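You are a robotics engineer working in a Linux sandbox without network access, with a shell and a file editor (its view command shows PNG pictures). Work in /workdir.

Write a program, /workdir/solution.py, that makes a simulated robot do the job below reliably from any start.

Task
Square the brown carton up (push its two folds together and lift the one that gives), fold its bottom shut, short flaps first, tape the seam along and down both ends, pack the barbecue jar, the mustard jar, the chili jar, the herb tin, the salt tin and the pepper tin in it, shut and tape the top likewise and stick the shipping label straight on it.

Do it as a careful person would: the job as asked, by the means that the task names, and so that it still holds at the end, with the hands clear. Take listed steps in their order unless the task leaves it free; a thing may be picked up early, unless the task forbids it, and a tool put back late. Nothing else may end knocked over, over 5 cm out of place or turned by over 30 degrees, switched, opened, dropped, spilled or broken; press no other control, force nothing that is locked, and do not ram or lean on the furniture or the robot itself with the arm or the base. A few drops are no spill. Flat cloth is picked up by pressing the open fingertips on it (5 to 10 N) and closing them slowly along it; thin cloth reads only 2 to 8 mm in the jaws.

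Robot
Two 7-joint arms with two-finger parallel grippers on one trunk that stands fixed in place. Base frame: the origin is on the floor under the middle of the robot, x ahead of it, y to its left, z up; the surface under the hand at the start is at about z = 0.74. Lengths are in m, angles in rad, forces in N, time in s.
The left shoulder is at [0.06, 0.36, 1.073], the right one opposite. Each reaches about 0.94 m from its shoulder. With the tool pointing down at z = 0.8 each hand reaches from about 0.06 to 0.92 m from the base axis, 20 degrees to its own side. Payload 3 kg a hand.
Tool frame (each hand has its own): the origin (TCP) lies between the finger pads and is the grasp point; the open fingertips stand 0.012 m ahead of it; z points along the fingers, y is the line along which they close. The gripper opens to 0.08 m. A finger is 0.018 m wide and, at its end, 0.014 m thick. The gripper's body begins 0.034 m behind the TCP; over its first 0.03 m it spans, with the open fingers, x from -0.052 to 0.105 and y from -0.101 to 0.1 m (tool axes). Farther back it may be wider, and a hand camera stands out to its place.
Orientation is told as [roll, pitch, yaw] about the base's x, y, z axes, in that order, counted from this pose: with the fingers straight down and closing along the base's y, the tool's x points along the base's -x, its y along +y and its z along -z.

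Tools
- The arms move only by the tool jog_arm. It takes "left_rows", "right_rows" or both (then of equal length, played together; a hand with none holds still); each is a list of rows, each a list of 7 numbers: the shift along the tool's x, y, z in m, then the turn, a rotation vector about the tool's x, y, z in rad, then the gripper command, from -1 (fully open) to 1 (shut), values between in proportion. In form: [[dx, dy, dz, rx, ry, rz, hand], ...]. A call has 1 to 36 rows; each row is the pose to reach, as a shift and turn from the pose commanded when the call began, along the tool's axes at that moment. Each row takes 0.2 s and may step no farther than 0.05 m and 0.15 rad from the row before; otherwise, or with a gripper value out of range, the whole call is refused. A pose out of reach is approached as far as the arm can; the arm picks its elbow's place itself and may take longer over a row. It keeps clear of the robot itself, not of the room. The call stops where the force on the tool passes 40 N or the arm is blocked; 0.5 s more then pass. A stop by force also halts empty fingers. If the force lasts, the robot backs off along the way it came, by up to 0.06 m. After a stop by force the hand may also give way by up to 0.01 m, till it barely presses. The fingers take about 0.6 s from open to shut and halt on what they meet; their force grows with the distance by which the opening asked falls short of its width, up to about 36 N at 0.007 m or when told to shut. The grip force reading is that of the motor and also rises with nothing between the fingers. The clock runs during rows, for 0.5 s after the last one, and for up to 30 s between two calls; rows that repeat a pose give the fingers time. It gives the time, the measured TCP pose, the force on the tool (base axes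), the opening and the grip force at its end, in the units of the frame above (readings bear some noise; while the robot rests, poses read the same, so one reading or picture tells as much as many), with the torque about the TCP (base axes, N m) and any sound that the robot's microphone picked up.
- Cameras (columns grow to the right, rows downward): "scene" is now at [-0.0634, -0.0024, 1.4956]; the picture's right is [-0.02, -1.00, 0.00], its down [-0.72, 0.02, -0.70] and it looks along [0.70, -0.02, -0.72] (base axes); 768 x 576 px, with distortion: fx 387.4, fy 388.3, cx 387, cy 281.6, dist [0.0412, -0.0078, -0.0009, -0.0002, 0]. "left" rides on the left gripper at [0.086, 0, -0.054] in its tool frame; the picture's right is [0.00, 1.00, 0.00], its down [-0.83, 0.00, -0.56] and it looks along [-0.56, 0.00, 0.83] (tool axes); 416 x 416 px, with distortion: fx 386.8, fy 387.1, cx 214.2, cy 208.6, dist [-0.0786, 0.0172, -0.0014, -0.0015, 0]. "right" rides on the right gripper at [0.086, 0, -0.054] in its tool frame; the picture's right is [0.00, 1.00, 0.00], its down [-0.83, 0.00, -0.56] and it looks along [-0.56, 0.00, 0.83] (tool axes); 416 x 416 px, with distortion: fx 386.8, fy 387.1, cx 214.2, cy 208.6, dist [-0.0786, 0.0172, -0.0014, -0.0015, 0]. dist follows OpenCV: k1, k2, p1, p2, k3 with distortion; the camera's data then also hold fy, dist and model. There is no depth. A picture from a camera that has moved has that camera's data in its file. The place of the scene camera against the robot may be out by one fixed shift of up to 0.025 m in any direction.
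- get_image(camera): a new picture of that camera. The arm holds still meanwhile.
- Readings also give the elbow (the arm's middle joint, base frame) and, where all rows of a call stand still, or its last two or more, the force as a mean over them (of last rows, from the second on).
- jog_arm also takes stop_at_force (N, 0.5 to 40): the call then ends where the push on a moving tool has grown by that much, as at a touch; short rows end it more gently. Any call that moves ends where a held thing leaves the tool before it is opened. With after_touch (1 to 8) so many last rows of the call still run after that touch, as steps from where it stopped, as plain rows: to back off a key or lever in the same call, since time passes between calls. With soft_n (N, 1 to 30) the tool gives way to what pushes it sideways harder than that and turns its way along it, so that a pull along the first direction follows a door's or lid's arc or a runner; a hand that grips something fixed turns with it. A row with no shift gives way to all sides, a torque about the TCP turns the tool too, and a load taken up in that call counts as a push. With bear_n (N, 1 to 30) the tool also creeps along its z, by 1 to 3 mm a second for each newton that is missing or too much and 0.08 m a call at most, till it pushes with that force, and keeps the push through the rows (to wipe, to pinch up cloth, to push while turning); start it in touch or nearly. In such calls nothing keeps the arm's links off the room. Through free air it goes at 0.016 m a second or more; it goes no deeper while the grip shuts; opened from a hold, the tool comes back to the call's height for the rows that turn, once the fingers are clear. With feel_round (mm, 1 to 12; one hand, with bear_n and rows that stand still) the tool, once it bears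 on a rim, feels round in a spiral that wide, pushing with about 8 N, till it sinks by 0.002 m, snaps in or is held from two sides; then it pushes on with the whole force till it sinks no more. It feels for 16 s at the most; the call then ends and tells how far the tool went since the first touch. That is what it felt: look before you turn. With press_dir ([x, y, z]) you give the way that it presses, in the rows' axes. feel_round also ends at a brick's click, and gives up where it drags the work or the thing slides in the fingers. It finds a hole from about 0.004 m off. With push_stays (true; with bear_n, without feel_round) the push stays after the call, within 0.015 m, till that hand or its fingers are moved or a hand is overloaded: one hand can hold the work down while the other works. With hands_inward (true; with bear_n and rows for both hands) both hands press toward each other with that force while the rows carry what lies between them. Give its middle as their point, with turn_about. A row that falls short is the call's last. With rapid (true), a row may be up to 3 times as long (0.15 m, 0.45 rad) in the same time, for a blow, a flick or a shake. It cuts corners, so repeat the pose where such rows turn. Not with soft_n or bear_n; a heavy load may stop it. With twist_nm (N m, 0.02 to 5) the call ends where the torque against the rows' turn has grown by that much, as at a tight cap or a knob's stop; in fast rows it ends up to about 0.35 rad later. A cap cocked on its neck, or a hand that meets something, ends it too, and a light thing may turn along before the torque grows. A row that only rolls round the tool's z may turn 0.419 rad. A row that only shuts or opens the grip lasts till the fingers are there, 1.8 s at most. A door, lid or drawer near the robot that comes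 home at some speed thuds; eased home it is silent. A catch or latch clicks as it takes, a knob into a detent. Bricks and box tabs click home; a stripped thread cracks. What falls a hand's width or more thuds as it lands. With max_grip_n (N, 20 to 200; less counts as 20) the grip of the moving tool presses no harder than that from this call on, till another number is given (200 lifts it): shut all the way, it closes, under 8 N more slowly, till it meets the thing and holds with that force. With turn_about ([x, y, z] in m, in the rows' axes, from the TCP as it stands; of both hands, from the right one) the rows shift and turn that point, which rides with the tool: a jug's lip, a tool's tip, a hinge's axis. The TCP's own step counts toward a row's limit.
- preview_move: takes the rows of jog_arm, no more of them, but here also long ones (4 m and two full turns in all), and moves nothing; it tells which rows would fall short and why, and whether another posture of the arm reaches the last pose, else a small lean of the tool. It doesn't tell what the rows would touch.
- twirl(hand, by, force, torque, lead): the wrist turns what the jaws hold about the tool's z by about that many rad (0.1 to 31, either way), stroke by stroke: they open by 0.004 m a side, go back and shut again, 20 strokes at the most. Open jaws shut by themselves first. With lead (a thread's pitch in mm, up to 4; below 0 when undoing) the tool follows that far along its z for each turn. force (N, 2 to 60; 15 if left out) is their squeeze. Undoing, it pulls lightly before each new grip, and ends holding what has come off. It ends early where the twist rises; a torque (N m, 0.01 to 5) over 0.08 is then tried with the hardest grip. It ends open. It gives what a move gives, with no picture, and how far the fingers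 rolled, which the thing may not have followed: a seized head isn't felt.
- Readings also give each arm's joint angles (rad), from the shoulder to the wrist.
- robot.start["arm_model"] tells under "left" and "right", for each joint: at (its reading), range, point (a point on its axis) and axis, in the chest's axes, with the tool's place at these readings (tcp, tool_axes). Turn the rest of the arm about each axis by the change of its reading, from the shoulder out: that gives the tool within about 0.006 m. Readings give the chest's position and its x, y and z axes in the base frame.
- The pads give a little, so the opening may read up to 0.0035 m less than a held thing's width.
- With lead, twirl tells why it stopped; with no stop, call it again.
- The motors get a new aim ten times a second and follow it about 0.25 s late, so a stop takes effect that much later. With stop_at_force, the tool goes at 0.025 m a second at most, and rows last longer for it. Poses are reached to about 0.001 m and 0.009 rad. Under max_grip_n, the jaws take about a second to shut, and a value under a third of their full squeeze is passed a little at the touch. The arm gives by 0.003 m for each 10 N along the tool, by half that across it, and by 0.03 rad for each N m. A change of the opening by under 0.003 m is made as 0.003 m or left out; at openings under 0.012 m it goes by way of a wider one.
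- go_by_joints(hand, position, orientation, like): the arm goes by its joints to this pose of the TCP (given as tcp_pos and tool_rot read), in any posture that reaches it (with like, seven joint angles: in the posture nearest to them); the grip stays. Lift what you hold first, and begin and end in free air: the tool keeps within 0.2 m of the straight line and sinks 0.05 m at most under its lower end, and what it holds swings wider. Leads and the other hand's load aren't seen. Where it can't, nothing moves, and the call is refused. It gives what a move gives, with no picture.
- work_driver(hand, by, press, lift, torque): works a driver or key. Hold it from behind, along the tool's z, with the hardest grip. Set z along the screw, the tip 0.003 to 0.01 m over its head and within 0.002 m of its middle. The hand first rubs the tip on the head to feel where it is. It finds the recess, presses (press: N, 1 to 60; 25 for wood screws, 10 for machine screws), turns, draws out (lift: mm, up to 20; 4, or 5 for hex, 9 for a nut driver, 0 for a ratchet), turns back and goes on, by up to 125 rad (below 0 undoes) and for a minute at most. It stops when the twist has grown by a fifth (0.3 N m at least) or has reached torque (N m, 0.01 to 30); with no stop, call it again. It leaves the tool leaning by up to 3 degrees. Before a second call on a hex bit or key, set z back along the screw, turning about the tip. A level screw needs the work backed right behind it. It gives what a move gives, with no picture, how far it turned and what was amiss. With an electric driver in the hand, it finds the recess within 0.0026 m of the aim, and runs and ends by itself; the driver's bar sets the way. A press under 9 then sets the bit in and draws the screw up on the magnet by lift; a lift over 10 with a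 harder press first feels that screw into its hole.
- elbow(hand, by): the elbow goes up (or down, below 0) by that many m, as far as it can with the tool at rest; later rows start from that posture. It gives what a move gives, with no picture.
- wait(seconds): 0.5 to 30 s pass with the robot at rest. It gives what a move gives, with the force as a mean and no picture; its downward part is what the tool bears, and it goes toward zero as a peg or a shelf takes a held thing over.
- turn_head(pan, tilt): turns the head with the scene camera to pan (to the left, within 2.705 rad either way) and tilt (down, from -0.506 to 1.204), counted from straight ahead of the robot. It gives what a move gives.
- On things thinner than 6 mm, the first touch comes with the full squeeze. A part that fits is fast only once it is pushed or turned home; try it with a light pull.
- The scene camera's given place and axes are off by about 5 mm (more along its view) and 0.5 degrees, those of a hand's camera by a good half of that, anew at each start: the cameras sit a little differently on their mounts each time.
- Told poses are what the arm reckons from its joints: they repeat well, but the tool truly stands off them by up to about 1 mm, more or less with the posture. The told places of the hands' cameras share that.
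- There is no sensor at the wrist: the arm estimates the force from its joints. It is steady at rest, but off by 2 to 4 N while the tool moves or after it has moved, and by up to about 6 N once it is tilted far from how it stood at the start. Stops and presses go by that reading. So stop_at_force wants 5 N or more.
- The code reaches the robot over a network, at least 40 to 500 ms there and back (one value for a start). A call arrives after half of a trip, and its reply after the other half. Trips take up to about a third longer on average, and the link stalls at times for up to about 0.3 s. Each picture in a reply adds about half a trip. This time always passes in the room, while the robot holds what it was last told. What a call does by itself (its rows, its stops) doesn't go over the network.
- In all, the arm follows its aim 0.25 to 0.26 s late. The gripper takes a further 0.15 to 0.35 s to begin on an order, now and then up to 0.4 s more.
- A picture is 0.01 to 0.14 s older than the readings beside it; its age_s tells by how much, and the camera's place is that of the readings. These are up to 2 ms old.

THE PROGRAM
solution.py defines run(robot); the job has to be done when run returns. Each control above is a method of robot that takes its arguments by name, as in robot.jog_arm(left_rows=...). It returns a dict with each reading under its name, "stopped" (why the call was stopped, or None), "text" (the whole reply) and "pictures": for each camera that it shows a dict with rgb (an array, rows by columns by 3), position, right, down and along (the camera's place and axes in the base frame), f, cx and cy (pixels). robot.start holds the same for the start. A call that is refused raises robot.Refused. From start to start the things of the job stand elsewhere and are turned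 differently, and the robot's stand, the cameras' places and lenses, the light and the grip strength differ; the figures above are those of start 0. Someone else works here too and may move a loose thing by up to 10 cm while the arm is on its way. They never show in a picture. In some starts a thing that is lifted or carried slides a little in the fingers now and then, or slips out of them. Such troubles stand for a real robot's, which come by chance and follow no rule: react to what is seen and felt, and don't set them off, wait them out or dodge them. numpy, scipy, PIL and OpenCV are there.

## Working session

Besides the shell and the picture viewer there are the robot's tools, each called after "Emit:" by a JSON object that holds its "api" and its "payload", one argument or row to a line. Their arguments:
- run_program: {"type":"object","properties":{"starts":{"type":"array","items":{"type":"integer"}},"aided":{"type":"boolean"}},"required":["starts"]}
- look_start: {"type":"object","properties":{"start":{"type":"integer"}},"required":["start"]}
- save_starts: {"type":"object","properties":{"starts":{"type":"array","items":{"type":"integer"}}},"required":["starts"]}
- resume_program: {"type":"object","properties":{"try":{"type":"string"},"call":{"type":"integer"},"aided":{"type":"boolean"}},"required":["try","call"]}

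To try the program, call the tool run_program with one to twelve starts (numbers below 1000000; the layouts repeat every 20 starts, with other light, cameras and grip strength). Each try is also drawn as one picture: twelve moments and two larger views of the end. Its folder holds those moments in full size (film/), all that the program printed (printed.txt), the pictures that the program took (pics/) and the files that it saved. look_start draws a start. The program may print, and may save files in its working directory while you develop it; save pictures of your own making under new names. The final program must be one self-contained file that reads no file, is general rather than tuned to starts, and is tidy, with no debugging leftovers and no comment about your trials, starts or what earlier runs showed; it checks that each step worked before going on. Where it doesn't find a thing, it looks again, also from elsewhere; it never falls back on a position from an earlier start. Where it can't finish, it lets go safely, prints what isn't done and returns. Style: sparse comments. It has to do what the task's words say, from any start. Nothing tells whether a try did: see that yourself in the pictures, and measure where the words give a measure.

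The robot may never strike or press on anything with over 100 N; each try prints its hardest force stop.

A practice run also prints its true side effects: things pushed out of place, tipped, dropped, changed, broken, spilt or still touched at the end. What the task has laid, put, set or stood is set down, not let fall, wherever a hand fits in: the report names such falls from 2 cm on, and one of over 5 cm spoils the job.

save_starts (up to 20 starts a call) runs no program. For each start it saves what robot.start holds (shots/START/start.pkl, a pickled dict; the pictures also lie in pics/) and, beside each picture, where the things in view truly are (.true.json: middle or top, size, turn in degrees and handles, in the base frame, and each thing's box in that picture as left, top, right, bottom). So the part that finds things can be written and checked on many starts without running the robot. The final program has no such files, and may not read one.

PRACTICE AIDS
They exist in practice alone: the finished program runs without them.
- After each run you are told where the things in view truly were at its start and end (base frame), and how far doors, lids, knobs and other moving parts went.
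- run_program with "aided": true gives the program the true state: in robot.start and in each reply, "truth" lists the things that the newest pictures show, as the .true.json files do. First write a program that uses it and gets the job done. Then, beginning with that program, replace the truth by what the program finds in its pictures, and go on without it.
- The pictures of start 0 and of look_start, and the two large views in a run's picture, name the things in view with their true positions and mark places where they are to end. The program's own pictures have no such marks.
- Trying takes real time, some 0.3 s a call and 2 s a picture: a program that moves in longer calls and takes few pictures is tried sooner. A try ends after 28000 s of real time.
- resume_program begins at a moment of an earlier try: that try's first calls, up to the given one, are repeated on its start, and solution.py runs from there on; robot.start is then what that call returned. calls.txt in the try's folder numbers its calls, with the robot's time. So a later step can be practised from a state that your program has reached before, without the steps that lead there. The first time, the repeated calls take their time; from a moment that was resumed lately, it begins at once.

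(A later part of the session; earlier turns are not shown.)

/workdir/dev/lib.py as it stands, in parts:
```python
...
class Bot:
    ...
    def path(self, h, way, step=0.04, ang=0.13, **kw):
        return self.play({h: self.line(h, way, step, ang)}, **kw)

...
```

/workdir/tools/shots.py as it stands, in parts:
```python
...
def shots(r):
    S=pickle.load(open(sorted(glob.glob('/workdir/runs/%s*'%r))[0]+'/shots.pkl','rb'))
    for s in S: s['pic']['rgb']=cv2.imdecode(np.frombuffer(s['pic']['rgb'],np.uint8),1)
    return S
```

```bash
cd /workdir && cat src/40_job.py
```

```text
class Job:
    GRASP_DEPTH = 0.005
    HOVER = TABLE + 0.22

    def __init__(self, robot):
        self.bot = Bot(robot)
        self.eyes = Eyes(self.bot)
        self.items, self.packed = {}, []
        self.shoulder = self.bot.arm["left"].point[1, :2]
        self.flat = self.site = self.box = self.gun = self.label = self.leaflet = self.flaps = None

    def steps(self):
        return [("find the things", self.find_things),
                ("clear the work place", self.clear_site),
                ("square the carton up", self.square),
                ("stand the carton on its head", self.stand_up),
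                ("fold the bottom shut", self.shut_bottom),
                ("tape the bottom", self.tape),
                ("turn the carton upright", self.flip),
                ("open the top flaps", self.open_top),
                *(("pack the " + name, lambda name=name: self.persist(self.pack, name)) for name in ITEMS),
                ("fold the top shut", self.shut_top),
                ("tape the top", self.tape),
                ("stick the label on", self.stick_label)]

    # Finding things

    def park(self):
        self.bot.rise(1.06)
        self.bot.travel((vec(0.3, 0.5, 1.13), down(), OPEN / 2), (vec(0.3, -0.5, 1.13), down(), OPEN / 2))

    def survey(self):
        self.park()
        return self.eyes.survey()

    def find_things(self):
        seen = self.survey()
        self.items, self.flat, self.gun, self.label, self.leaflet = seen.items, seen.flat, seen.gun, seen.label, seen.leaflet
        self.find_flat()
        x = float(np.clip(min(max(seen.near_edge + 0.22, 0.5), self.leaflet.x - 0.225), 0.46, 0.57))
        y = float(np.clip(self.flat.y, np.interp(x, [0.46, 0.51, 0.53, 0.57], [-0.02, -0.06, -0.06, -0.03]), 0.03))
        self.site = Place(x, y, 28 - (x - 0.52) * 140 - (y + 0.03) * 70)

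    def find_flat(self):
        flat = self.flat
        self.bot.rise(1.0)
        self.bot.travel(*((vec(flat.x - 0.15, flat.y + s * 0.14, 1.07), down(), OPEN / 2) for s in (1, -1)))
        self.flat = self.eyes.flat(flat)

    def over(self, box, lateral=0.165, up=0.216):
        return [(box.at(0, s * lateral, up), axes(-Z, s * box.side), SHUT) for s in (1, -1)]

    def beside(self, box):
        return box.at(0, -0.27, 0.2), turn(box.d, 12) @ axes(-Z, -box.side), OPEN

    def find_box(self, flaps):
        self.bot.rise(self.box.at(z=FLAP + 0.035)[2])
        self.bot.travel(*(pose[:2] + (OPEN,) for pose in self.over(self.box)))
        self.box, self.flaps = self.eyes.box(self.box, flaps)

    # Jars and tins

    def drag_path(self):
        """The flat carton goes clear of the gun first, then straight and level with the work place."""
        y = max(self.flat.y, self.gun.at(0.089, 0.03)[1] + 0.054 + FOLD + 0.07)
        keys = [self.flat.key(), (self.flat.x, y, self.flat.heading), (self.site.x, y, 0)]
        return [self.flat] + [Place(*k) for k in blend(keys, (0.012, 0.012, 3))]

    def in_the_way(self, p, spare=0.0):
        """Whether an item at p (or at each of them) would be hit by the carton or by a hand that works on it."""
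        s, l = self.site.local(p)
        hit = (np.hypot(s, l) < 0.275 + spare) | ((abs(s) < 0.08 + spare) & (abs(l) < 0.35 + spare))
        if self.box is None:
            path = self.drag_path()
            for flat in path:
                s, l = flat.local(p)
                hit |= np.hypot(np.maximum(abs(s) - 0.134, 0), np.maximum(abs(l) - FOLD, 0)) < 0.042 + spare
            hit |= (abs(s) < 0.14 + spare) & (abs(l) < FOLD + 0.10 + spare)
            hit |= (abs(s) < 0.06 + spare) & (abs(l) < FOLD + 0.175 + spare)
        return hit

    def others(self, name):
        return np.array([p for n, p in self.items.items() if n != name and n not in self.packed]).reshape(-1, 2)

    def free_spot(self, name):
        spots = np.mgrid[0.2:0.9:0.01, 0.0:0.75:0.01].reshape(2, -1).T
        reach = np.linalg.norm(spots - self.shoulder, axis=1)
        s, l = self.leaflet.local(spots)
        spots = spots[(reach > 0.35) & (reach < 0.74) & ((s < -0.07) | (l > 0.29)) & ~self.in_the_way(spots, 0.012)]
        spots = spots[self.eyes.bare(spots)]
        room = np.linalg.norm(spots[:, None] - self.others(name), axis=2).min(axis=1, initial=1.0)
        if not (room > 0.08).any():
            raise Trouble("no room to set the %s aside" % name)
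        cost = np.linalg.norm(spots - self.items[name], axis=1) + 5 * np.maximum(0.1 - room, 0) + (room <= 0.08)
        return spots[np.argmin(cost)]

    def grasp_point(self, name, p):
        return np.r_[p, TABLE + ITEMS[name] - self.GRASP_DEPTH]

    def grasp(self, name, p, leans, like=-50):
        """The yaw and lean at which the arm reaches an item at p with room for the hand, and how much room is lacking."""
        rest = [(q, TABLE + ITEMS[n]) for n, q in self.items.items() if n != name and n not in self.packed]
        bearing = math.degrees(math.atan2(*(p - self.shoulder)[::-1]))

        def lack(yaw, lean):
            R = down(yaw) @ turn(Y, -lean)
            points = self.grasp_point(name, p) + HAND_POINTS @ R.T
            gaps = [np.hypot(np.maximum(np.linalg.norm(points[:, :2] - q, axis=1) - 0.026, 0),
                             np.maximum(points[:, 2] - top, 0)).min() for q, top in rest]
            s, l = self.leaflet.local(points)
            gaps.append(np.maximum(0.577 * (points[:, 2] - TABLE) - s, abs(l) - 0.21).min() - 0.012)
            if self.box is not None:
                s, l = self.box.local(points)
                gaps.append(np.maximum(abs(s) - 0.2, abs(l) - 0.165).min())
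            reach = norm(p - 0.21 * R[:2, 2] - self.shoulder)
            return max(0.008 - min(gaps, default=1), 0) + max(0.325 - reach, reach - 0.78, 0)

        options = [(lack(yaw, lean), yaw, lean) for yaw in bearing + np.arange(-170, 81, 10) for lean in leans]
        return min(options, key=lambda o: 2e4 * o[0] + abs(o[1] - like) + 5 * abs(o[2]))

    def pick(self, name, leans):
        bot = self.bot
        _, yaw, lean = self.grasp(name, self.items[name], leans)
        R, p = down(yaw) @ turn(Y, -lean), self.grasp_point(name, self.items[name])
        bot.rise(self.HOVER, ["left"])
        bot.travel((np.r_[p[:2], self.HOVER], R, 0.076))
        self.items[name] = self.eyes.item(name, self.items[name])
        p = self.grasp_point(name, self.items[name])
        bot.go(p + Z * 0.03)
        bot.go(p, stop_at_force=10)
        bot.grip(SHUT)
        if not 0.04 < bot.width("left") < 0.06:
            raise Trouble("missed the " + name)
        return yaw, lean

    def set_down(self, p, R):
        """Lowers what the left hand holds till it stands, and lets go."""
        bot = self.bot
        bot.go((p + Z * 0.018, R), step=0.03)
        bot.go(p - Z * 0.003, stop_at_force=6, may_stop=True)
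        bot.grip(bot.width("left") + 0.009)
        bot.go([bot.p["left"] + Z * 0.02 - R[:, 1] * R[2, 1] * 0.02, np.r_[p[:2] - R[:2, 2] * 0.03, self.HOVER]])

    def set_aside(self, name):
        spot = self.free_spot(name)
        yaw, lean = self.pick(name, range(-25, 26, 5))
        start = self.bot.p["left"]
        R = down(self.grasp(name, spot, [lean], yaw)[1]) @ turn(Y, -lean)
        way = start[:2] + np.linspace(0, 1, 30)[:, None] * (spot - start[:2])
        crowded = np.linalg.norm(way[:, None] - self.others(name), axis=2).min(initial=1.0) < 0.1
        lift = Z * (0.09 if crowded else 0.025)
        end = np.r_[spot, start[2]]
        self.bot.go([start + lift] * 2 + [(end + lift, R)] * 2, step=0.03)
        self.set_down(end, R)
        self.items[name] = spot

    def awkward(self, name):
        return self.grasp(name, self.items[name], [packing_lean(name)])[0] > 0.004

    def clear_site(self):
        self.park_right()
        for name in sorted(self.items, key=lambda n: -self.items[n][1]):
            if self.in_the_way(self.items[name]) or self.awkward(name):
                self.persist(self.set_aside, name)

    def persist(self, action, name):
        for tries_left in range(3, -1, -1):
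            try:
                return action(name)
            except Trouble as trouble:
                print("%s: %s" % (name, trouble))
                if not tries_left or 0.04 < self.bot.width("left") < 0.055:
                    raise
                self.bot.rise(self.HOVER, ["left"])

    def pack(self, name):
        bot = self.bot
        if self.awkward(name):
            self.set_aside(name)
        self.pick(name, [packing_lean(name)])
        high = TABLE + 0.17 + ITEMS[name]
        bot.rise(high, ["left"])
        self.box, _ = self.eyes.box(self.box, self.flaps, ["right"])
        p, R = packing(self.box, name, self.GRASP_DEPTH)
        bot.travel((np.r_[p[:2], high], R))
        self.set_down(p, R)
        self.eyes.item(name, self.box.at(*slot(name))[:2], 0.006)
        self.packed.append(name)

    # The carton

    def drag(self):
        bot, path = self.bot, self.drag_path()
        if path[0].gap(path[-1]) < 0.01 and abs(path[0].heading) < 4:
            return
        left, right = ([(flat.at(0, s * 0.11, z + 0.009), axes(-Z, s * flat.side), 0.03) for flat in path]
                       for s, z in ((1, 0.0107), (-1, 0.0137)))
        bot.rise(self.HOVER)
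        bot.travel(raised(left[0], 0.16), raised(right[0], 0.16))
        bot.go(raised(left[0], 0.012), raised(right[0], 0.012))
        bot.go([left[0]] * 2 + left, [right[0]] * 2 + right, step=0.006)
        self.flat = path[-1]
        self.find_flat()

    def square(self):
        bot = self.bot
        self.drag()
        flat = self.flat

        def sweep(degrees, press):
            bot.play({"right": [squaring(flat, deg, press)[1] for deg in degrees]})

        left, right = squaring(flat, 2, firm=0.7)
        outside = moved(left, flat.side * 0.022), moved(right, -flat.side * 0.022)
        bot.travel(*(raised(pose, 0.16) for pose in outside))
        bot.go(*(raised(pose, 0.02) for pose in outside))
        bot.go(*outside, step=0.01)
        bot.go(left, right, step=0.003)
        squeeze = (bot.force("left") - bot.force("right")) @ flat.side / 2
        if squeeze < 12:
            raise Trouble("the hands didn't meet the carton's folds")
        firm = min(0.7 + (32 - squeeze) / 40, 1.2)
        rising = [squaring(flat, deg, firm=firm) for deg in np.r_[2, 2, 2, 3.5:14:1.5, 16:107:3]]
        bot.play(dict(zip(HANDS, zip(*rising))))
        bot.go(right=squaring(flat, 107, 0.005)[1], step=0.002)
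        p = bot.p["left"]
        bot.go([p + flat.side * 0.03 + Z * 0.02, p + flat.side * 0.07 + Z * 0.1,
                (p + flat.side * 0.22 + Z * 0.24, down(-45))])
        sweep(np.r_[110:134:3], 0.005)
        bot.wait(28)  # the creases need time to take the bend
        sweep(np.r_[131:99:-3], 0.001)
        sweep(np.r_[98:87:-3], -0.004)
        p = bot.p["right"]
        bot.go(right=[p - flat.side * 0.05 + Z * 0.03, p - flat.side * 0.08 + Z * 0.1], step=0.015)
        self.box = Place(*flat.at(0, FOLD - 0.11 - HALF_L)[:2], flat.heading)

    def carry(self, keys, tilt, w, step=0.02):
        """Both hands' pinch through keys of (x, y, z, heading, half the gap, roll)."""
        rows = [pinching(k[:3], -Place(0, 0, k[3]).side, k[4], k[5], tilt, w)
                for k in blend(keys, (step, step, step, 3, 0.004, 6))]
        self.bot.play(dict(zip(HANDS, zip(*rows))))

    def turn_over(self, start, end, headings, half, rolls, height, w):
        """Pinches the carton at start, rolls it at that height and sets it down with the pinch at end."""
        bot, tilt = self.bot, 12
        wide, tight = half + 0.022, half - 0.007

        def key(p, k, gap, z=None):
            return (*p[:2], p[2] if z is None else z, headings[k], gap, rolls[k])

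        beside = pinching(start, -Place(0, 0, headings[0]).side, wide, rolls[0], tilt, w)
        bot.travel(*(raised(pose, 0.2) for pose in beside))
        bot.elbows_up()
        bot.go(*beside)
        self.carry([key(start, 0, wide), key(start, 0, tight)], tilt, w)
        self.carry([key(start, 0, tight), key(start, 0, tight, start[2] + 0.02), key(start, 0, tight, TABLE + height),
                    key(end, 1, tight, TABLE + height)], tilt, w, 0.012)
        bot.elbows_up()
        self.carry([key(end, 1, tight, TABLE + height), key(end, 1, tight, end[2] + 0.012)], tilt, w, 0.012)
        self.carry([key(end, 1, tight, end[2] + 0.012), key(end, 1, tight, end[2] - 0.002)], tilt, w, 0.003)
        self.carry([key(end, 1, tight, end[2] - 0.002), key(end, 1, wide)], tilt, w)
        bot.shift(Z * 0.2, Z * 0.2)

    def stand_up(self):
        bot, site = self.bot, self.site
        bot.rise(1.02)
        bot.travel(*(pose[:2] + (OPEN,) for pose in self.over(self.box, 0.2, 0.36)))
        tube = self.eyes.tube(self.box)
        height = 0.135
        ahead = height - HALF_W - CARD
        self.turn_over(tube.at(z=height), vec(site.x + ahead, site.y, TABLE + FLAP + CARD / 2 + WALL / 2),
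                       (tube.heading, 0), HALF_L + CARD, (55, -35), 0.21, 0.05)
        self.box = Place(site.x, site.y, 90, UPTURNED)
        bot.travel(*self.hold_short_flaps(self.box, OPEN, 0.15))
        self.box, _ = self.eyes.box(self.box, (0, 0, 0, 0))
        path = [Place(*k, UPTURNED) for k in blend([self.box.key(), site.key()], (0.015, 0.015, 5))]
        bot.go(*self.hold_short_flaps(self.box, 0.04, 0.05))
        bot.go(*self.hold_short_flaps(self.box, 0.04), step=0.02)
        bot.grip(SHUT, SHUT)
        bot.play(dict(zip(HANDS, zip(*(self.hold_short_flaps(box, SHUT) for box in path)))))
        bot.grip(0.03, 0.03)
        self.box = path[-1]

    def hold_short_flaps(self, box, w, up=0.0):
        return [(box.at(s * (HALF_L + CARD / 2), 0, 0.061 + up), axes(-Z, s * box.side), w) for s in (1, -1)]

    def flip(self):
        self.find_box((90, 90, 90, 90))
        box, site, height = self.box, self.site, 0.104
        self.turn_over(box.at(z=height - box.top), site.at(z=UPTURNED - height), (box.heading, site.heading),
                       HALF_W + CARD, (180, 0), 0.2, 0.07)
        self.box = Place(*site.key(), UPRIGHT)

    # Flaps

    def flare(self, kind):
        bot = self.bot
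        keys = [(12, 0.068, 12), (-60, 0.068, 0), (-108 if kind == "long" else -118, 0.06, 0)]
        arcs = [flap_arc(hinge, keys, inside=True) for hinge in hinges(self.box, kind)]
        bot.rise(self.box.at(z=FLAP + 0.035)[2])
        bot.travel(*(raised(arc[0], 0.05) for arc in arcs))
        bot.go(*(arc[:1] + arc + arc[-1:] * 8 for arc in arcs), step=0.02)
        bot.go(*(raised(arc[-1], 0.12)[0] + n * 0.025 for arc, (_, n) in zip(arcs, hinges(self.box, kind))))

    def fold_short(self, deep):
        bot, pair = self.bot, hinges(self.box, "short")
        arcs = [flap_arc(hinge, [(min(rest, 0) - 3, 0.066, 0), (10, 0.066, 5), (55, 0.062, 10), (deep, 0.052, 15)])
                for hinge, rest in zip(pair, self.flaps[2:])]
        n = min(map(len, arcs))
        arcs = [[arc[k] for k in np.linspace(0, len(arc) - 1, n).round().astype(int)] for arc in arcs]
        outside = [moved(arc[0], -inward * 0.014) for arc, (_, inward) in zip(arcs, pair)]
        bot.travel(*(raised(pose, 0.05) for pose in outside))
        bot.go(*outside, step=0.02)
        bot.go(*arcs, step=0.02)
        bot.wait(20)
        bot.go(*(flap_arc(hinge, [(deep, 0.052, 15), (45, 0.062, 10)]) for hinge in pair))

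    def fold_long(self):
        """The left hand keeps the short flaps down until the right long flap lies on them."""
        bot, box = self.bot, self.box
        pair = hinges(box, "long")
        end = (90, 0.056, 42)
        arcs = [flap_arc(hinge, [(rest - 3, 0.064, 20), (0, 0.064, 30), (40, 0.056, 42), end])
                for hinge, rest in zip(pair, self.flaps[:2])]
        outside = [moved(arc[0], -inward * 0.025) for arc, (_, inward) in zip(arcs, pair)]
        holder = fingers(box.at(0, 0.045, -0.009), -box.side, 10, OPEN)
        bot.travel(raised(holder, 0.1), raised(outside[1], 0.07))
        bot.go(raised(holder, 0.06), outside[1], step=0.025)
        bot.go(holder, step=0.01)
        bot.go(right=arcs[1], step=0.015)
        bot.go([moved(holder, Z * 0.075 + box.side * 0.015), raised(outside[0], 0.08), outside[0]])
        bot.go(arcs[0], step=0.015)
        bot.wait(25)
        bot.go(*(flap_arc(hinge, [end, (20, 0.058, 42)]) for hinge in pair))

    def shut(self, deep):
        self.fold_short(deep)
        self.find_box((*self.flaps[:2], 60, 60))
        self.fold_long()
        self.find_box((48, 48, 90, 90))

    def shut_bottom(self):
        self.flare("long")
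        self.flaps = (-58, -58, 0, 0)
        self.shut(112)

    def open_top(self):
        self.find_box((0, 0, 0, 0))
        self.flare("long")
        self.flare("short")
        self.find_box((-58, -58, -65, -65))
        self.bot.travel(right=self.beside(self.box))

    def shut_top(self):
        self.find_box(self.flaps)
        self.shut(103)

    # Tape

    def grip_gun(self, height):
        bot = self.bot
        bot.go(right=(self.gun.at(z=0.066), down(self.gun.heading), 0.06))
        bot.go(right=self.gun.at(z=height), stop_at_force=15)
        bot.grip(right=SHUT)
        if not 0.014 < bot.width("right") < 0.028:
            raise Trouble("missed the tape gun")

    def slide_gun(self, to):
        """Moves the gun over the table by the top of its handle, where the hand passes over the label feeder."""
        bot, height = self.bot, FEEDER - 0.03
        self.grip_gun(height)
        bot.go(right=to.at(z=height), step=0.008)
        bot.grip(right=0.06)
        self.gun = to

    def feeder_overlap(self, gun):
        rim = self.label.at(0.026) + np.mgrid[-0.06:0.061:0.01, -0.06:0.061:0.01].reshape(2, -1).T @ [self.label.d, self.label.side]
        s, l = gun.local(rim)
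        return max(0.0, 0.11 + l[abs(s) < 0.045].max(initial=-1.0))

    def find_gun(self):
        self.bot.travel(right=(self.gun.at(0.03, 0, 0.24), down(self.gun.heading), 0.06))
        self.gun = self.eyes.gun(self.gun)

    def take_gun(self):
        self.find_gun()
        self.gun_home, aside = self.gun, self.feeder_overlap(self.gun)
        if aside:
            self.slide_gun(Place(*self.gun.at(0, aside)[:2], self.gun.heading))
            self.find_gun()
        self.grip_gun(GUN_MID)
        self.bot.go(right=self.gun.at(z=self.box.top + 0.13), step=0.03)

    def return_gun(self):
        bot = self.bot
        bot.travel(right=(self.gun.at(z=self.box.top + 0.1), down(self.gun.heading)))
        bot.go(right=self.gun.at(z=GUN_MID + 0.018))
        bot.go(right=self.gun.at(z=GUN_MID - 0.002), stop_at_force=8, may_stop=True)
        bot.grip(right=0.06)
        if self.gun.gap(self.gun_home) > 0.015:
            self.slide_gun(self.gun_home)
        bot.shift(right=Z * 0.25)

    def press_seam(self):
        """Two fingers bring both long flaps down, closing with their arc so that they don't shove the box."""
        bot, box = self.bot, self.box
        rest = min(self.flaps[:2])
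        r = float(np.clip((HALF_W + CARD * cos(rest) - 0.038) / sin(rest), 0.055, 0.072))
        arc = [(box.at(-0.07, 0, TIP + r * cos(deg) + CARD * (sin(deg) - 1)), axes(-Z, -box.d),
                2 * (HALF_W - r * sin(deg) + CARD * cos(deg))) for deg in np.linspace(rest, 93, 16)]
        bot.travel(raised(arc[0], 0.06))
        bot.go(raised(arc[0], 0.012), step=0.02)
        bot.go(arc[0], step=0.005)
        bot.play({"left": [(p, R, w) for (p, R, _), (_, _, w) in zip(arc, arc[1:] + arc[-1:])]})
        bot.bear("left", 16, stays=True)

    def hold_box(self):
        """Beside the seam, out of the gun's way."""
        bot, box = self.bot, self.box
        pose = fingers(box.at(0, 0.06, 0.005), -box.side, 35, 0.075)
        bot.go([bot.p["left"] + Z * 0.03, moved(pose, Z * 0.06 + box.side * 0.05), raised(pose, 0.008)])
        bot.go(pose, step=0.004)
        bot.bear("left", 20, stays=True)

    def tape(self):
        bot = self.bot
        bot.travel(right=self.beside(self.box))
        self.press_seam()
        self.box, _ = self.eyes.box(self.box, (90, 90, 90, 90), ["right"])
        self.take_gun()
        strip = TapeRun(bot, self.box)
        strip.start()
        self.hold_box()
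        bot.heard("snap")
        strip.along()
        print("tape", bot.heard("snap"))
        strip.finish()
        print("tape", strip.proud, strip.key)
        bot.shift(left=Z * 0.1 + self.box.side * 0.05)
        self.return_gun()

    # Label

    def stick_label(self):
        bot = self.bot
        self.find_box((90, 90, 90, 90))
        box = self.box
        bot.travel(right=(self.label.at(-0.06, 0, FEEDER + 0.17), down(self.label.heading), 0.06))
        label = self.eyes.label(self.label, FEEDER)
        edge = label_pose(label.at(0.007 - LABEL_L / 2, 0, FEEDER + 0.011), label.heading, 42, 0.04)
        bot.travel(right=moved(edge, Z * 0.08 - label.d * 0.04))
        bot.go(right=[moved(edge, -label.d * 0.04)] * 2 + [edge], step=0.015)
        bot.go(right=[(None, None, w) for w in (0.03, 0.02, 0.01, SHUT, SHUT)])
        bot.go(right=[edge[0] + Z * z - label.d * back for z, back in ((0.02, 0.005), (0.06, 0.01), (0.2, 0.02))], step=0.01)

        lane = -0.040
        far = box.at(LABEL_L / 2 + 0.008, lane)

        def laying(up, pitch, r=0.112):
            return label_pose(far + r * (Z * sin(up) - box.d * cos(up)) - Z * 0.001, box.heading, pitch, SHUT)

        pin = fingers(far - box.d * 0.02 + Z * 0.003, -box.d, 15)
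        bot.travel(moved(pin, Z * 0.1 + box.d * 0.08 + box.side * 0.05))
        bot.repose("right", *raised(laying(66, 56), 0.08)[:2], -0.3)
        bot.go(right=raised(laying(66, 56), 0.02))
        bot.go(right=[laying(66, 56), laying(45, 56), laying(25, 56, 0.109)], step=0.008)
        bot.go(raised(pin, 0.015))
        bot.go(pin, step=0.005)
        bot.bear("left", 10, stays=True)
        bot.grip(right=0.012)
        bot.shift(right=-box.d * 0.025, step=0.003)
        bot.shift(right=Z * 0.1 - box.d * 0.03 - box.side * 0.1)
        self.park_right()
        dabs = []
        for s in np.arange(0.011, LABEL_L, 0.0185):
            pose = fingers(far - box.d * s, -box.d, 0, 0.025)
            dabs += [raised(pose, 0.012), raised(pose, -0.003), raised(pose, -0.003), raised(pose, 0.012)]
        bot.go([raised(pin, 0.015)] + dabs, step=0.008)
        self.find_box((90, 90, 90, 90))

    def park_right(self):
        self.bot.travel(right=(vec(0.35, -0.45, 1.1), down()))
```

```bash
cd /workdir && cat src/90_run.py src/99_dev.py build.py tools/shots.py tools/data.py tools/cam.py; cat dev/x_tails.py
```

```text
def run(robot):
    job = Job(robot)
    for name, step in job.steps():
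        step()


# ---- practice overlay ----
import pickle, traceback, types, copy
DEV = types.SimpleNamespace(calls=0, truth={}, log=[], shots=[], step="", f=None)
np.set_printoptions(precision=3, suppress=True, linewidth=220)


def say(*a):
    print(*a, file=DEV.f); DEV.f.flush()


_call = Bot.call
def call(self, name, **kw):
    DEV.calls += 1
    rep = _call(self, name, **kw)
    if name == "get_image":
        for t in rep.get("truth") or []:
            DEV.truth[t["name"]] = dict(t, call=DEV.calls)
        pic = {k: v for k, v in rep["pictures"][kw["camera"]].items()}
        DEV.shots.append(dict(step=DEV.step, call=DEV.calls, cam=kw["camera"], pic=pic, truth=rep.get("truth"),
                              read={k: v for k, v in self.last.items() if k.startswith(("left_", "right_"))}))
        return rep
    fr = [f for f in traceback.extract_stack() if f.filename == __file__ or "solution" in f.filename]
    where = ">".join("%s:%d" % (f.name, f.lineno) for f in fr if f.name in Job.__dict__)[-40:]
    line = "%4d %6.1f %-40s" % (DEV.calls, self.last["clock"], where)
    for h in HANDS:
        if h + "_rows" in kw or kw.get("hand") == h or name == "wait":
            line += " | %s %s F%s w%.4f q%s" % (h[0], self.pos(h), np.round(self.force(h)).astype(int), self.width(h), np.round(self.joints(h), 1))
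    extra = [l for l in rep["text"].splitlines() if not l.startswith(("left_", "right_", "clock", "chest", "head", "stops so far")) and "joints allow" not in l]
    say(line.replace("  ", " "), *(" >> " + e[:170] for e in extra))
    return rep
Bot.call = call


def tr(name):
    return DEV.truth.get(name)


def true_flaps():
    return " ".join("%s=%g" % ("".join(w[0] for w in n.split()[2:]), t["now"]) for n, t in sorted(DEV.truth.items()) if "now" in t and DEV.calls - t["call"] < 2)


class TrueEyes:
    def __init__(self, bot):
        self.bot = bot

    def shoot(self, what, guess, *cams):
        for c in cams:
            self.bot.call("get_image", camera=c)
            DEV.shots[-1].update(what=what, guess=guess)

    def true_flat(self):
        t = tr("brown carton inside"); h = t["yaw"] + 90
        return Place(*Place(*t["top"][:2], h).at(0.045, -0.085)[:2], h)

    def true_gun(self):
        t = tr("red tape gun")
        return Place(*Place(*t["handles"][0][:2], t["yaw"]).at(0.04)[:2], t["yaw"])

    def true_label(self):
        t = tr("shipping label")
        return Place(*t["centre"][:2], t["yaw"] + 90)

    def survey(self):
        self.shoot("survey", None, "scene")
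        flat = self.true_flat()
        if not tr("red tape gun"):
            l = self.true_label()
            self.bot.travel(right=(vec(l.x - 0.12, l.y + 0.19, 1.05), down()))
            self.shoot("gun", None, "right")
        t = tr("leaflet")
        leaflet = Place(*Place(*t["centre"][:2], t["yaw"] + 90).at(-0.075)[:2], t["yaw"] + 90) if t else Place(flat.x + 0.27, flat.y + 0.05, 5)
        self.edge = getattr(self, "edge", flat.x - 0.21); self.left = getattr(self, "left", flat.y + 0.62)
        return types.SimpleNamespace(items={n: np.array(tr(n)["centre"][:2]) for n in ITEMS}, flat=flat, gun=self.true_gun(), label=self.true_label(), near_edge=self.edge, leaflet=leaflet)

    def bare(self, p):
        return (p[:, 0] > self.edge + 0.07) & (p[:, 1] < self.left - 0.04) & (p[:, 0] < self.edge + 0.6)

    def flat(self, guess):
        self.shoot("flat", guess.key(), *HANDS)
        f = self.true_flat(); say("   flat", np.array(guess.key()), np.array(f.key()), true_flaps())
        return f

    def tube(self, guess):
        self.shoot("tube", guess.key(), *HANDS)
        t = tr("brown carton inside"); f = Place(*Place(*t["top"][:2], t["yaw"] + 90).at(0.045)[:2], t["yaw"] + 90)
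        say("   tube", np.array(guess.key()), np.array(f.key()), true_flaps())
        return f

    def box(self, guess, flaps, cams=HANDS):
        self.shoot("box", (guess.key(), guess.top, flaps), *cams)
        t = tr("brown carton inside"); h = (t["yaw"] - guess.heading + 90) % 180 - 90 + guess.heading
        f = Place(*t["top"][:2], h, guess.top)
        say("   box", np.array(guess.key()), np.array(f.key()), "z", t["top"][2], "tilt", (tr("brown carton") or {}).get("tilt"), true_flaps())
        if max(flaps[:2]) == 48:
            k = "bottom" if guess.top > 0.15 else "top"
            flaps = (*(tr("brown carton %s %s flap" % (n, k))["now"] for n in ("front", "back")), 90, 90)
        return f, flaps

    def item(self, name, near, base=0.0):
        self.shoot("item", (name, tuple(near), base), "left")
        t = tr(name); say("   item", name, np.array(near), t["centre"], t["tilt"], "old" if t["call"] != DEV.calls else "")
        return np.array(t["centre"][:2])

    def gun(self, guess):
        self.shoot("gun", guess.key(), "right")
        g = self.true_gun() if tr("red tape gun")["call"] == DEV.calls else guess; say("   gun", np.array(guess.key()), np.array(g.key()))
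        return g

    def label(self, guess, z):
        self.shoot("label", (guess.key(), z), "right")
        return self.true_label()


if TRUE_EYES:
    Eyes = TrueEyes


def freeze(job):
    def plain(o):
        return {k: (("Place", v.x, v.y, v.heading, v.top) if isinstance(v, Place) else v) for k, v in vars(o).items() if k not in ("bot", "eyes", "robot", "arm", "last")}
    return pickle.dumps(dict(job=plain(job), eyes=plain(job.eyes), bot=plain(job.bot), arm={h: vars(a) for h, a in job.bot.arm.items()}, truth=DEV.truth, calls=DEV.calls))


def thaw(job, blob):
    d = pickle.loads(blob)
    for o, n in ((job, "job"), (job.eyes, "eyes"), (job.bot, "bot")):
        for k, v in d[n].items():
            setattr(o, k, Place(*v[1:]) if isinstance(v, tuple) and len(v) == 5 and v[0] == "Place" else v)
    job.leaflet = job.leaflet or Place(job.site.x + 0.25, job.site.y - 0.05, 8)
    for h in HANDS:
        vars(job.bot.arm[h]).update(d["arm"][h])
    DEV.truth, DEV.calls = d["truth"], d["calls"]


def run(robot):
    DEV.f = open("log.txt", "w")
    if RESUME:
        robot.start.setdefault("arm_model", pickle.loads(RESUME)["model"])
        for k in ("chest position", "chest axes"):
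            robot.start.setdefault(k, pickle.loads(RESUME)[k])
    job = Job(robot)
    states, first = {}, 0
    keep = {"model": robot.start["arm_model"], **{k: robot.start[k] for k in ("chest position", "chest axes")}}
    if RESUME:
        d = pickle.loads(RESUME); first = d["index"]; thaw(job, d["state"])
    try:
        for i, (name, step) in enumerate(job.steps()):
            if i < first:
                continue
            states[i] = dict(index=i, state=freeze(job), calls=DEV.calls, **keep)
            if i > LAST:
                break
            DEV.step = name; say("=== %d %s (after call %d)" % (i, name, DEV.calls))
            step()
        print("END", DEV.step)
    except Exception as e:
        say(traceback.format_exc()); print("FAILED in", DEV.step, repr(e)[:200])
        try:
            for c in ("scene", "left", "right"):
                job.bot.call("get_image", camera=c)
            say("   ", true_flaps())
        except Exception:
            pass
    pickle.dump(states, open("states.pkl", "wb"))
    for s in DEV.shots:
        s["pic"]["rgb"] = cv2.imencode(".png", np.asarray(s["pic"]["rgb"], np.uint8))[1].tobytes()
    pickle.dump(DEV.shots, open("shots.pkl", "wb"))
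#!/usr/bin/env python3
"""build.py [final] [-t] [-r RUN:STEP] [-l LAST] [-x extra.py]"""
import argparse,glob,pickle,py_compile
ap=argparse.ArgumentParser(); ap.add_argument('final',nargs='?'); ap.add_argument('-t',action='store_true'); ap.add_argument('-r'); ap.add_argument('-l',type=int,default=99); ap.add_argument('-x')
a=ap.parse_args()
src=''.join(open(f).read() for f in sorted(glob.glob('/workdir/src/[0-9]*.py')) if 'dev' not in f)
if not a.final:
    blob=None
    if a.r:
        r,i=a.r.split(':'); d=sorted(glob.glob('/workdir/runs/%s*'%r))[0]
        st=pickle.load(open(d+'/states.pkl','rb'))[int(i)]; blob=pickle.dumps(st); print('resume',d.split('/')[-1],'call',st['calls'])
    src+='\n\nTRUE_EYES=%r\nLAST=%d\nRESUME=%r\n'%(a.t,a.l,blob)+open('/workdir/src/99_dev.py').read()
    if a.x: src+=open(a.x).read()
open('/workdir/solution.py','w').write(src); py_compile.compile('/workdir/solution.py',doraise=True)
import pickle,glob,cv2,numpy as np
def shots(r):
    S=pickle.load(open(sorted(glob.glob('/workdir/runs/%s*'%r))[0]+'/shots.pkl','rb'))
    for s in S: s['pic']['rgb']=cv2.imdecode(np.frombuffer(s['pic']['rgb'],np.uint8),1)
    return S
import pickle,glob,json,numpy as np
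def start(s):
    S=pickle.load(open('/workdir/shots/%d/start.pkl'%s,'rb')); T={}
    for f in glob.glob('/workdir/shots/%d/pics/*.true.json'%s):
        d=json.load(open(f))
        for t in (d if isinstance(d,list) else d['things']):
            if 'scene' in f or t['name'] not in T: T[t['name']]=dict(t,scene='scene' in f)
    return S,T
import json, numpy as np, cv2
from PIL import Image
def load(path):
    c=json.load(open(path.replace('.png','.json')))
    c={k:(np.array(v) if isinstance(v,list) else v) for k,v in c.items()}
    c['rgb']=np.array(Image.open(path).convert('RGB'))
    return c
def K(c): return np.array([[c['f'],0,c['cx']],[0,c.get('fy',c['f']),c['cy']],[0,0,1]])
def proj(c,P):
    P=np.atleast_2d(P)-c['position']; Q=np.c_[P@c['right'],P@c['down'],P@c['along']]
    return cv2.projectPoints(Q.reshape(-1,1,3),np.zeros(3),np.zeros(3),K(c),np.array(c['dist'],float))[0].reshape(-1,2)
def ray(c,uv):
    n=cv2.undistortPoints(np.array(uv,float).reshape(-1,1,2),K(c),np.array(c['dist'],float)).reshape(-1,2)
    return n[:,:1]*c['right']+n[:,1:]*c['down']+c['along']
def onplane(c,uv,z,n=(0,0,1)):
    n=np.array(n,float); d=ray(c,uv); t=(z-c['position']@n)/(d@n); return c['position']+d*t[:,None]
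def rectify(c,o,ex,ey,xr,yr,res=0.0005,grid=0.01):
    """plane view: ex to the right, ey up"""
    o,ex,ey=map(lambda a:np.array(a,float),(o,ex,ey))
    xs=np.arange(xr[0],xr[1],res); ys=np.arange(yr[1],yr[0],-res)
    gx,gy=np.meshgrid(xs,ys); P=o+gx.reshape(-1,1)*ex+gy.reshape(-1,1)*ey
    uv=proj(c,P).reshape(len(ys),len(xs),2).astype(np.float32)
    im=cv2.remap(c['rgb'],uv[...,0],uv[...,1],cv2.INTER_CUBIC)
    if grid:
        ov=im.copy()
        for k in range(int(np.ceil(xr[0]/grid)),int(xr[1]/grid)+1):
            u=int(round((k*grid-xr[0])/res)); cv2.line(ov,(u,0),(u,len(ys)),(255,0,0) if k==0 else (0,255,255) if k%5==0 else (0,120,255),1)
        for k in range(int(np.ceil(yr[0]/grid)),int(yr[1]/grid)+1):
            u=int(round((yr[1]-k*grid)/res)); cv2.line(ov,(0,u),(len(xs),u),(255,0,0) if k==0 else (0,255,255) if k%5==0 else (0,120,255),1)
        im=cv2.addWeighted(im,0.7,ov,0.3,0)
    return Image.fromarray(im)

_tape=Job.tape
def tape(self):
    _tape(self)
    b,box=self.bot,self.box
    b.rise(box.at(z=0.15)[2])
    b.travel((box.at(0.2,0,0.1),axes(-Z,box.d),OPEN),(box.at(-0.2,0,0.1),axes(-Z,-box.d),OPEN))
    for c in ("left","right"):
        b.call("get_image",camera=c); DEV.shots[-1].update(what="tails",guess=(box.key(),box.top))
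Job.tape=tape
```

```bash
cd /workdir; ls runs | tail -15; ls tools dev v | head -80; nproc
```

```text
044_start0
045_start11
046_start0
046_start11
047_start0
047_start11
048_start11
049_start11
050_start11
051_start11
052_start11
053_start0
053_start4
053_start6
053_start9
dev:
e1.py
e10.py
e11.py
e12.py
e13.py
e14.py
e15.py
e16.py
e17.py
e18.py
e19.py
e2.py
e20.py
e21.py
e22.py
e23.py
e24.py
e3.py
e4.py
e5.py
e6.py
e7.py
e8.py
e9.py
flap.py
gun.py
kin.py
lib.py
sq.py
turn.py
x_tails.py

tools:
cam.py
data.py
ed.py
fake.py
grid.py
last.sh
log.sh
montage.py
off.py
pics.py
shots.py

v:
a.png
all.png
b.png
2
```

View /workdir/start0/pics/000_scene.png

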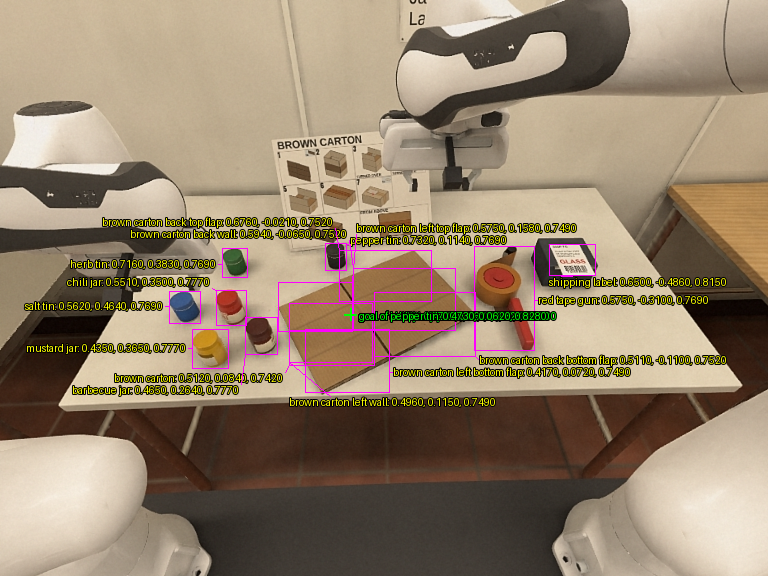

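```bash
cd /workdir && cat > /tmp/m.py <<'E'
import sys; sys.path.insert(0,'tools')
from shots import *
from PIL import Image
ims=[]
for r in ['053_start0','053_start4','053_start6','053_start9']:
    S=shots(r)
    s=[x for x in S if x.get('what')=='survey'][0]
    ims.append(s['pic']['rgb'])
    if r=='053_start4':
        for i,x in enumerate(S): print(i,x['call'],x['step'][:18],x['cam'],x.get('what'),end=' | ')
Image.fromarray(np.vstack([np.hstack(ims[:2]),np.hstack(ims[2:])])).save('v/a.png')
E
python3 /tmp/m.py
```

```text
0 5 find the things scene survey | 1 10 find the things right gun | 2 15 find the things left flat | 3 16 find the things right flat | 4 22 clear the work pla left item | 5 29 clear the work pla left item | 6 40 clear the work pla left item | 7 51 clear the work pla left item | 8 68 square the carton  left flat | 9 69 square the carton  right flat | 10 91 stand the carton o left tube | 11 92 stand the carton o right tube | 12 105 stand the carton o left box | 13 106 stand the carton o right box | 14 130 fold the bottom sh left box | 15 131 fold the bottom sh right box | 16 145 fold the bottom sh left box | 17 146 fold the bottom sh right box | 18 156 tape the bottom right box | 19 160 tape the bottom right gun | 20 200 tape the bottom left tails | 21 201 tape the bottom right tails | 22 206 turn the carton up left box | 23 207 turn the carton up right box | 24 221 open the top flaps left box | 25 222 open the top flaps right box | 26 237 open the top flaps left box | 27 238 open the top flaps right box | 28 244 pack the barbecue  left item | 29 249 pack the barbecue  right box | 30 256 pack the barbecue  left item | 31 260 pack the mustard j left item | 32 265 pack the mustard j right box | 33 272 pack the mustard j left item | 34 275 pack the chili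 jar left item | 35 280 pack the chili jar right box | 36 287 pack the chili jar left item | 37 291 pack the herb tin left item | 38 296 pack the herb tin right box | 39 303 pack the herb tin left item | 40 307 pack the salt tin left item | 41 312 pack the salt tin right box | 42 319 pack the salt tin left item | 43 323 pack the pepper ti left item | 44 328 pack the pepper ti right box | 45 335 pack the pepper ti left item | 46 339 fold the top shut left box | 47 340 fold the top shut right box | 48 351 fold the top shut left box | 49 352 fold the top shut right box | 50 368 fold the top shut left box | 51 369 fold the top shut right box | 52 378 tape the top right box | 53 382 tape the top right gun | 54 424 tape the top left tails | 55 425 tape the top right tails | 56 430 stick the label on left box | 57 431 stick the label on right box | 58 435 stick the label on right label | 59 462 stick the label on left box | 60 463 stick the label on right box | 
```

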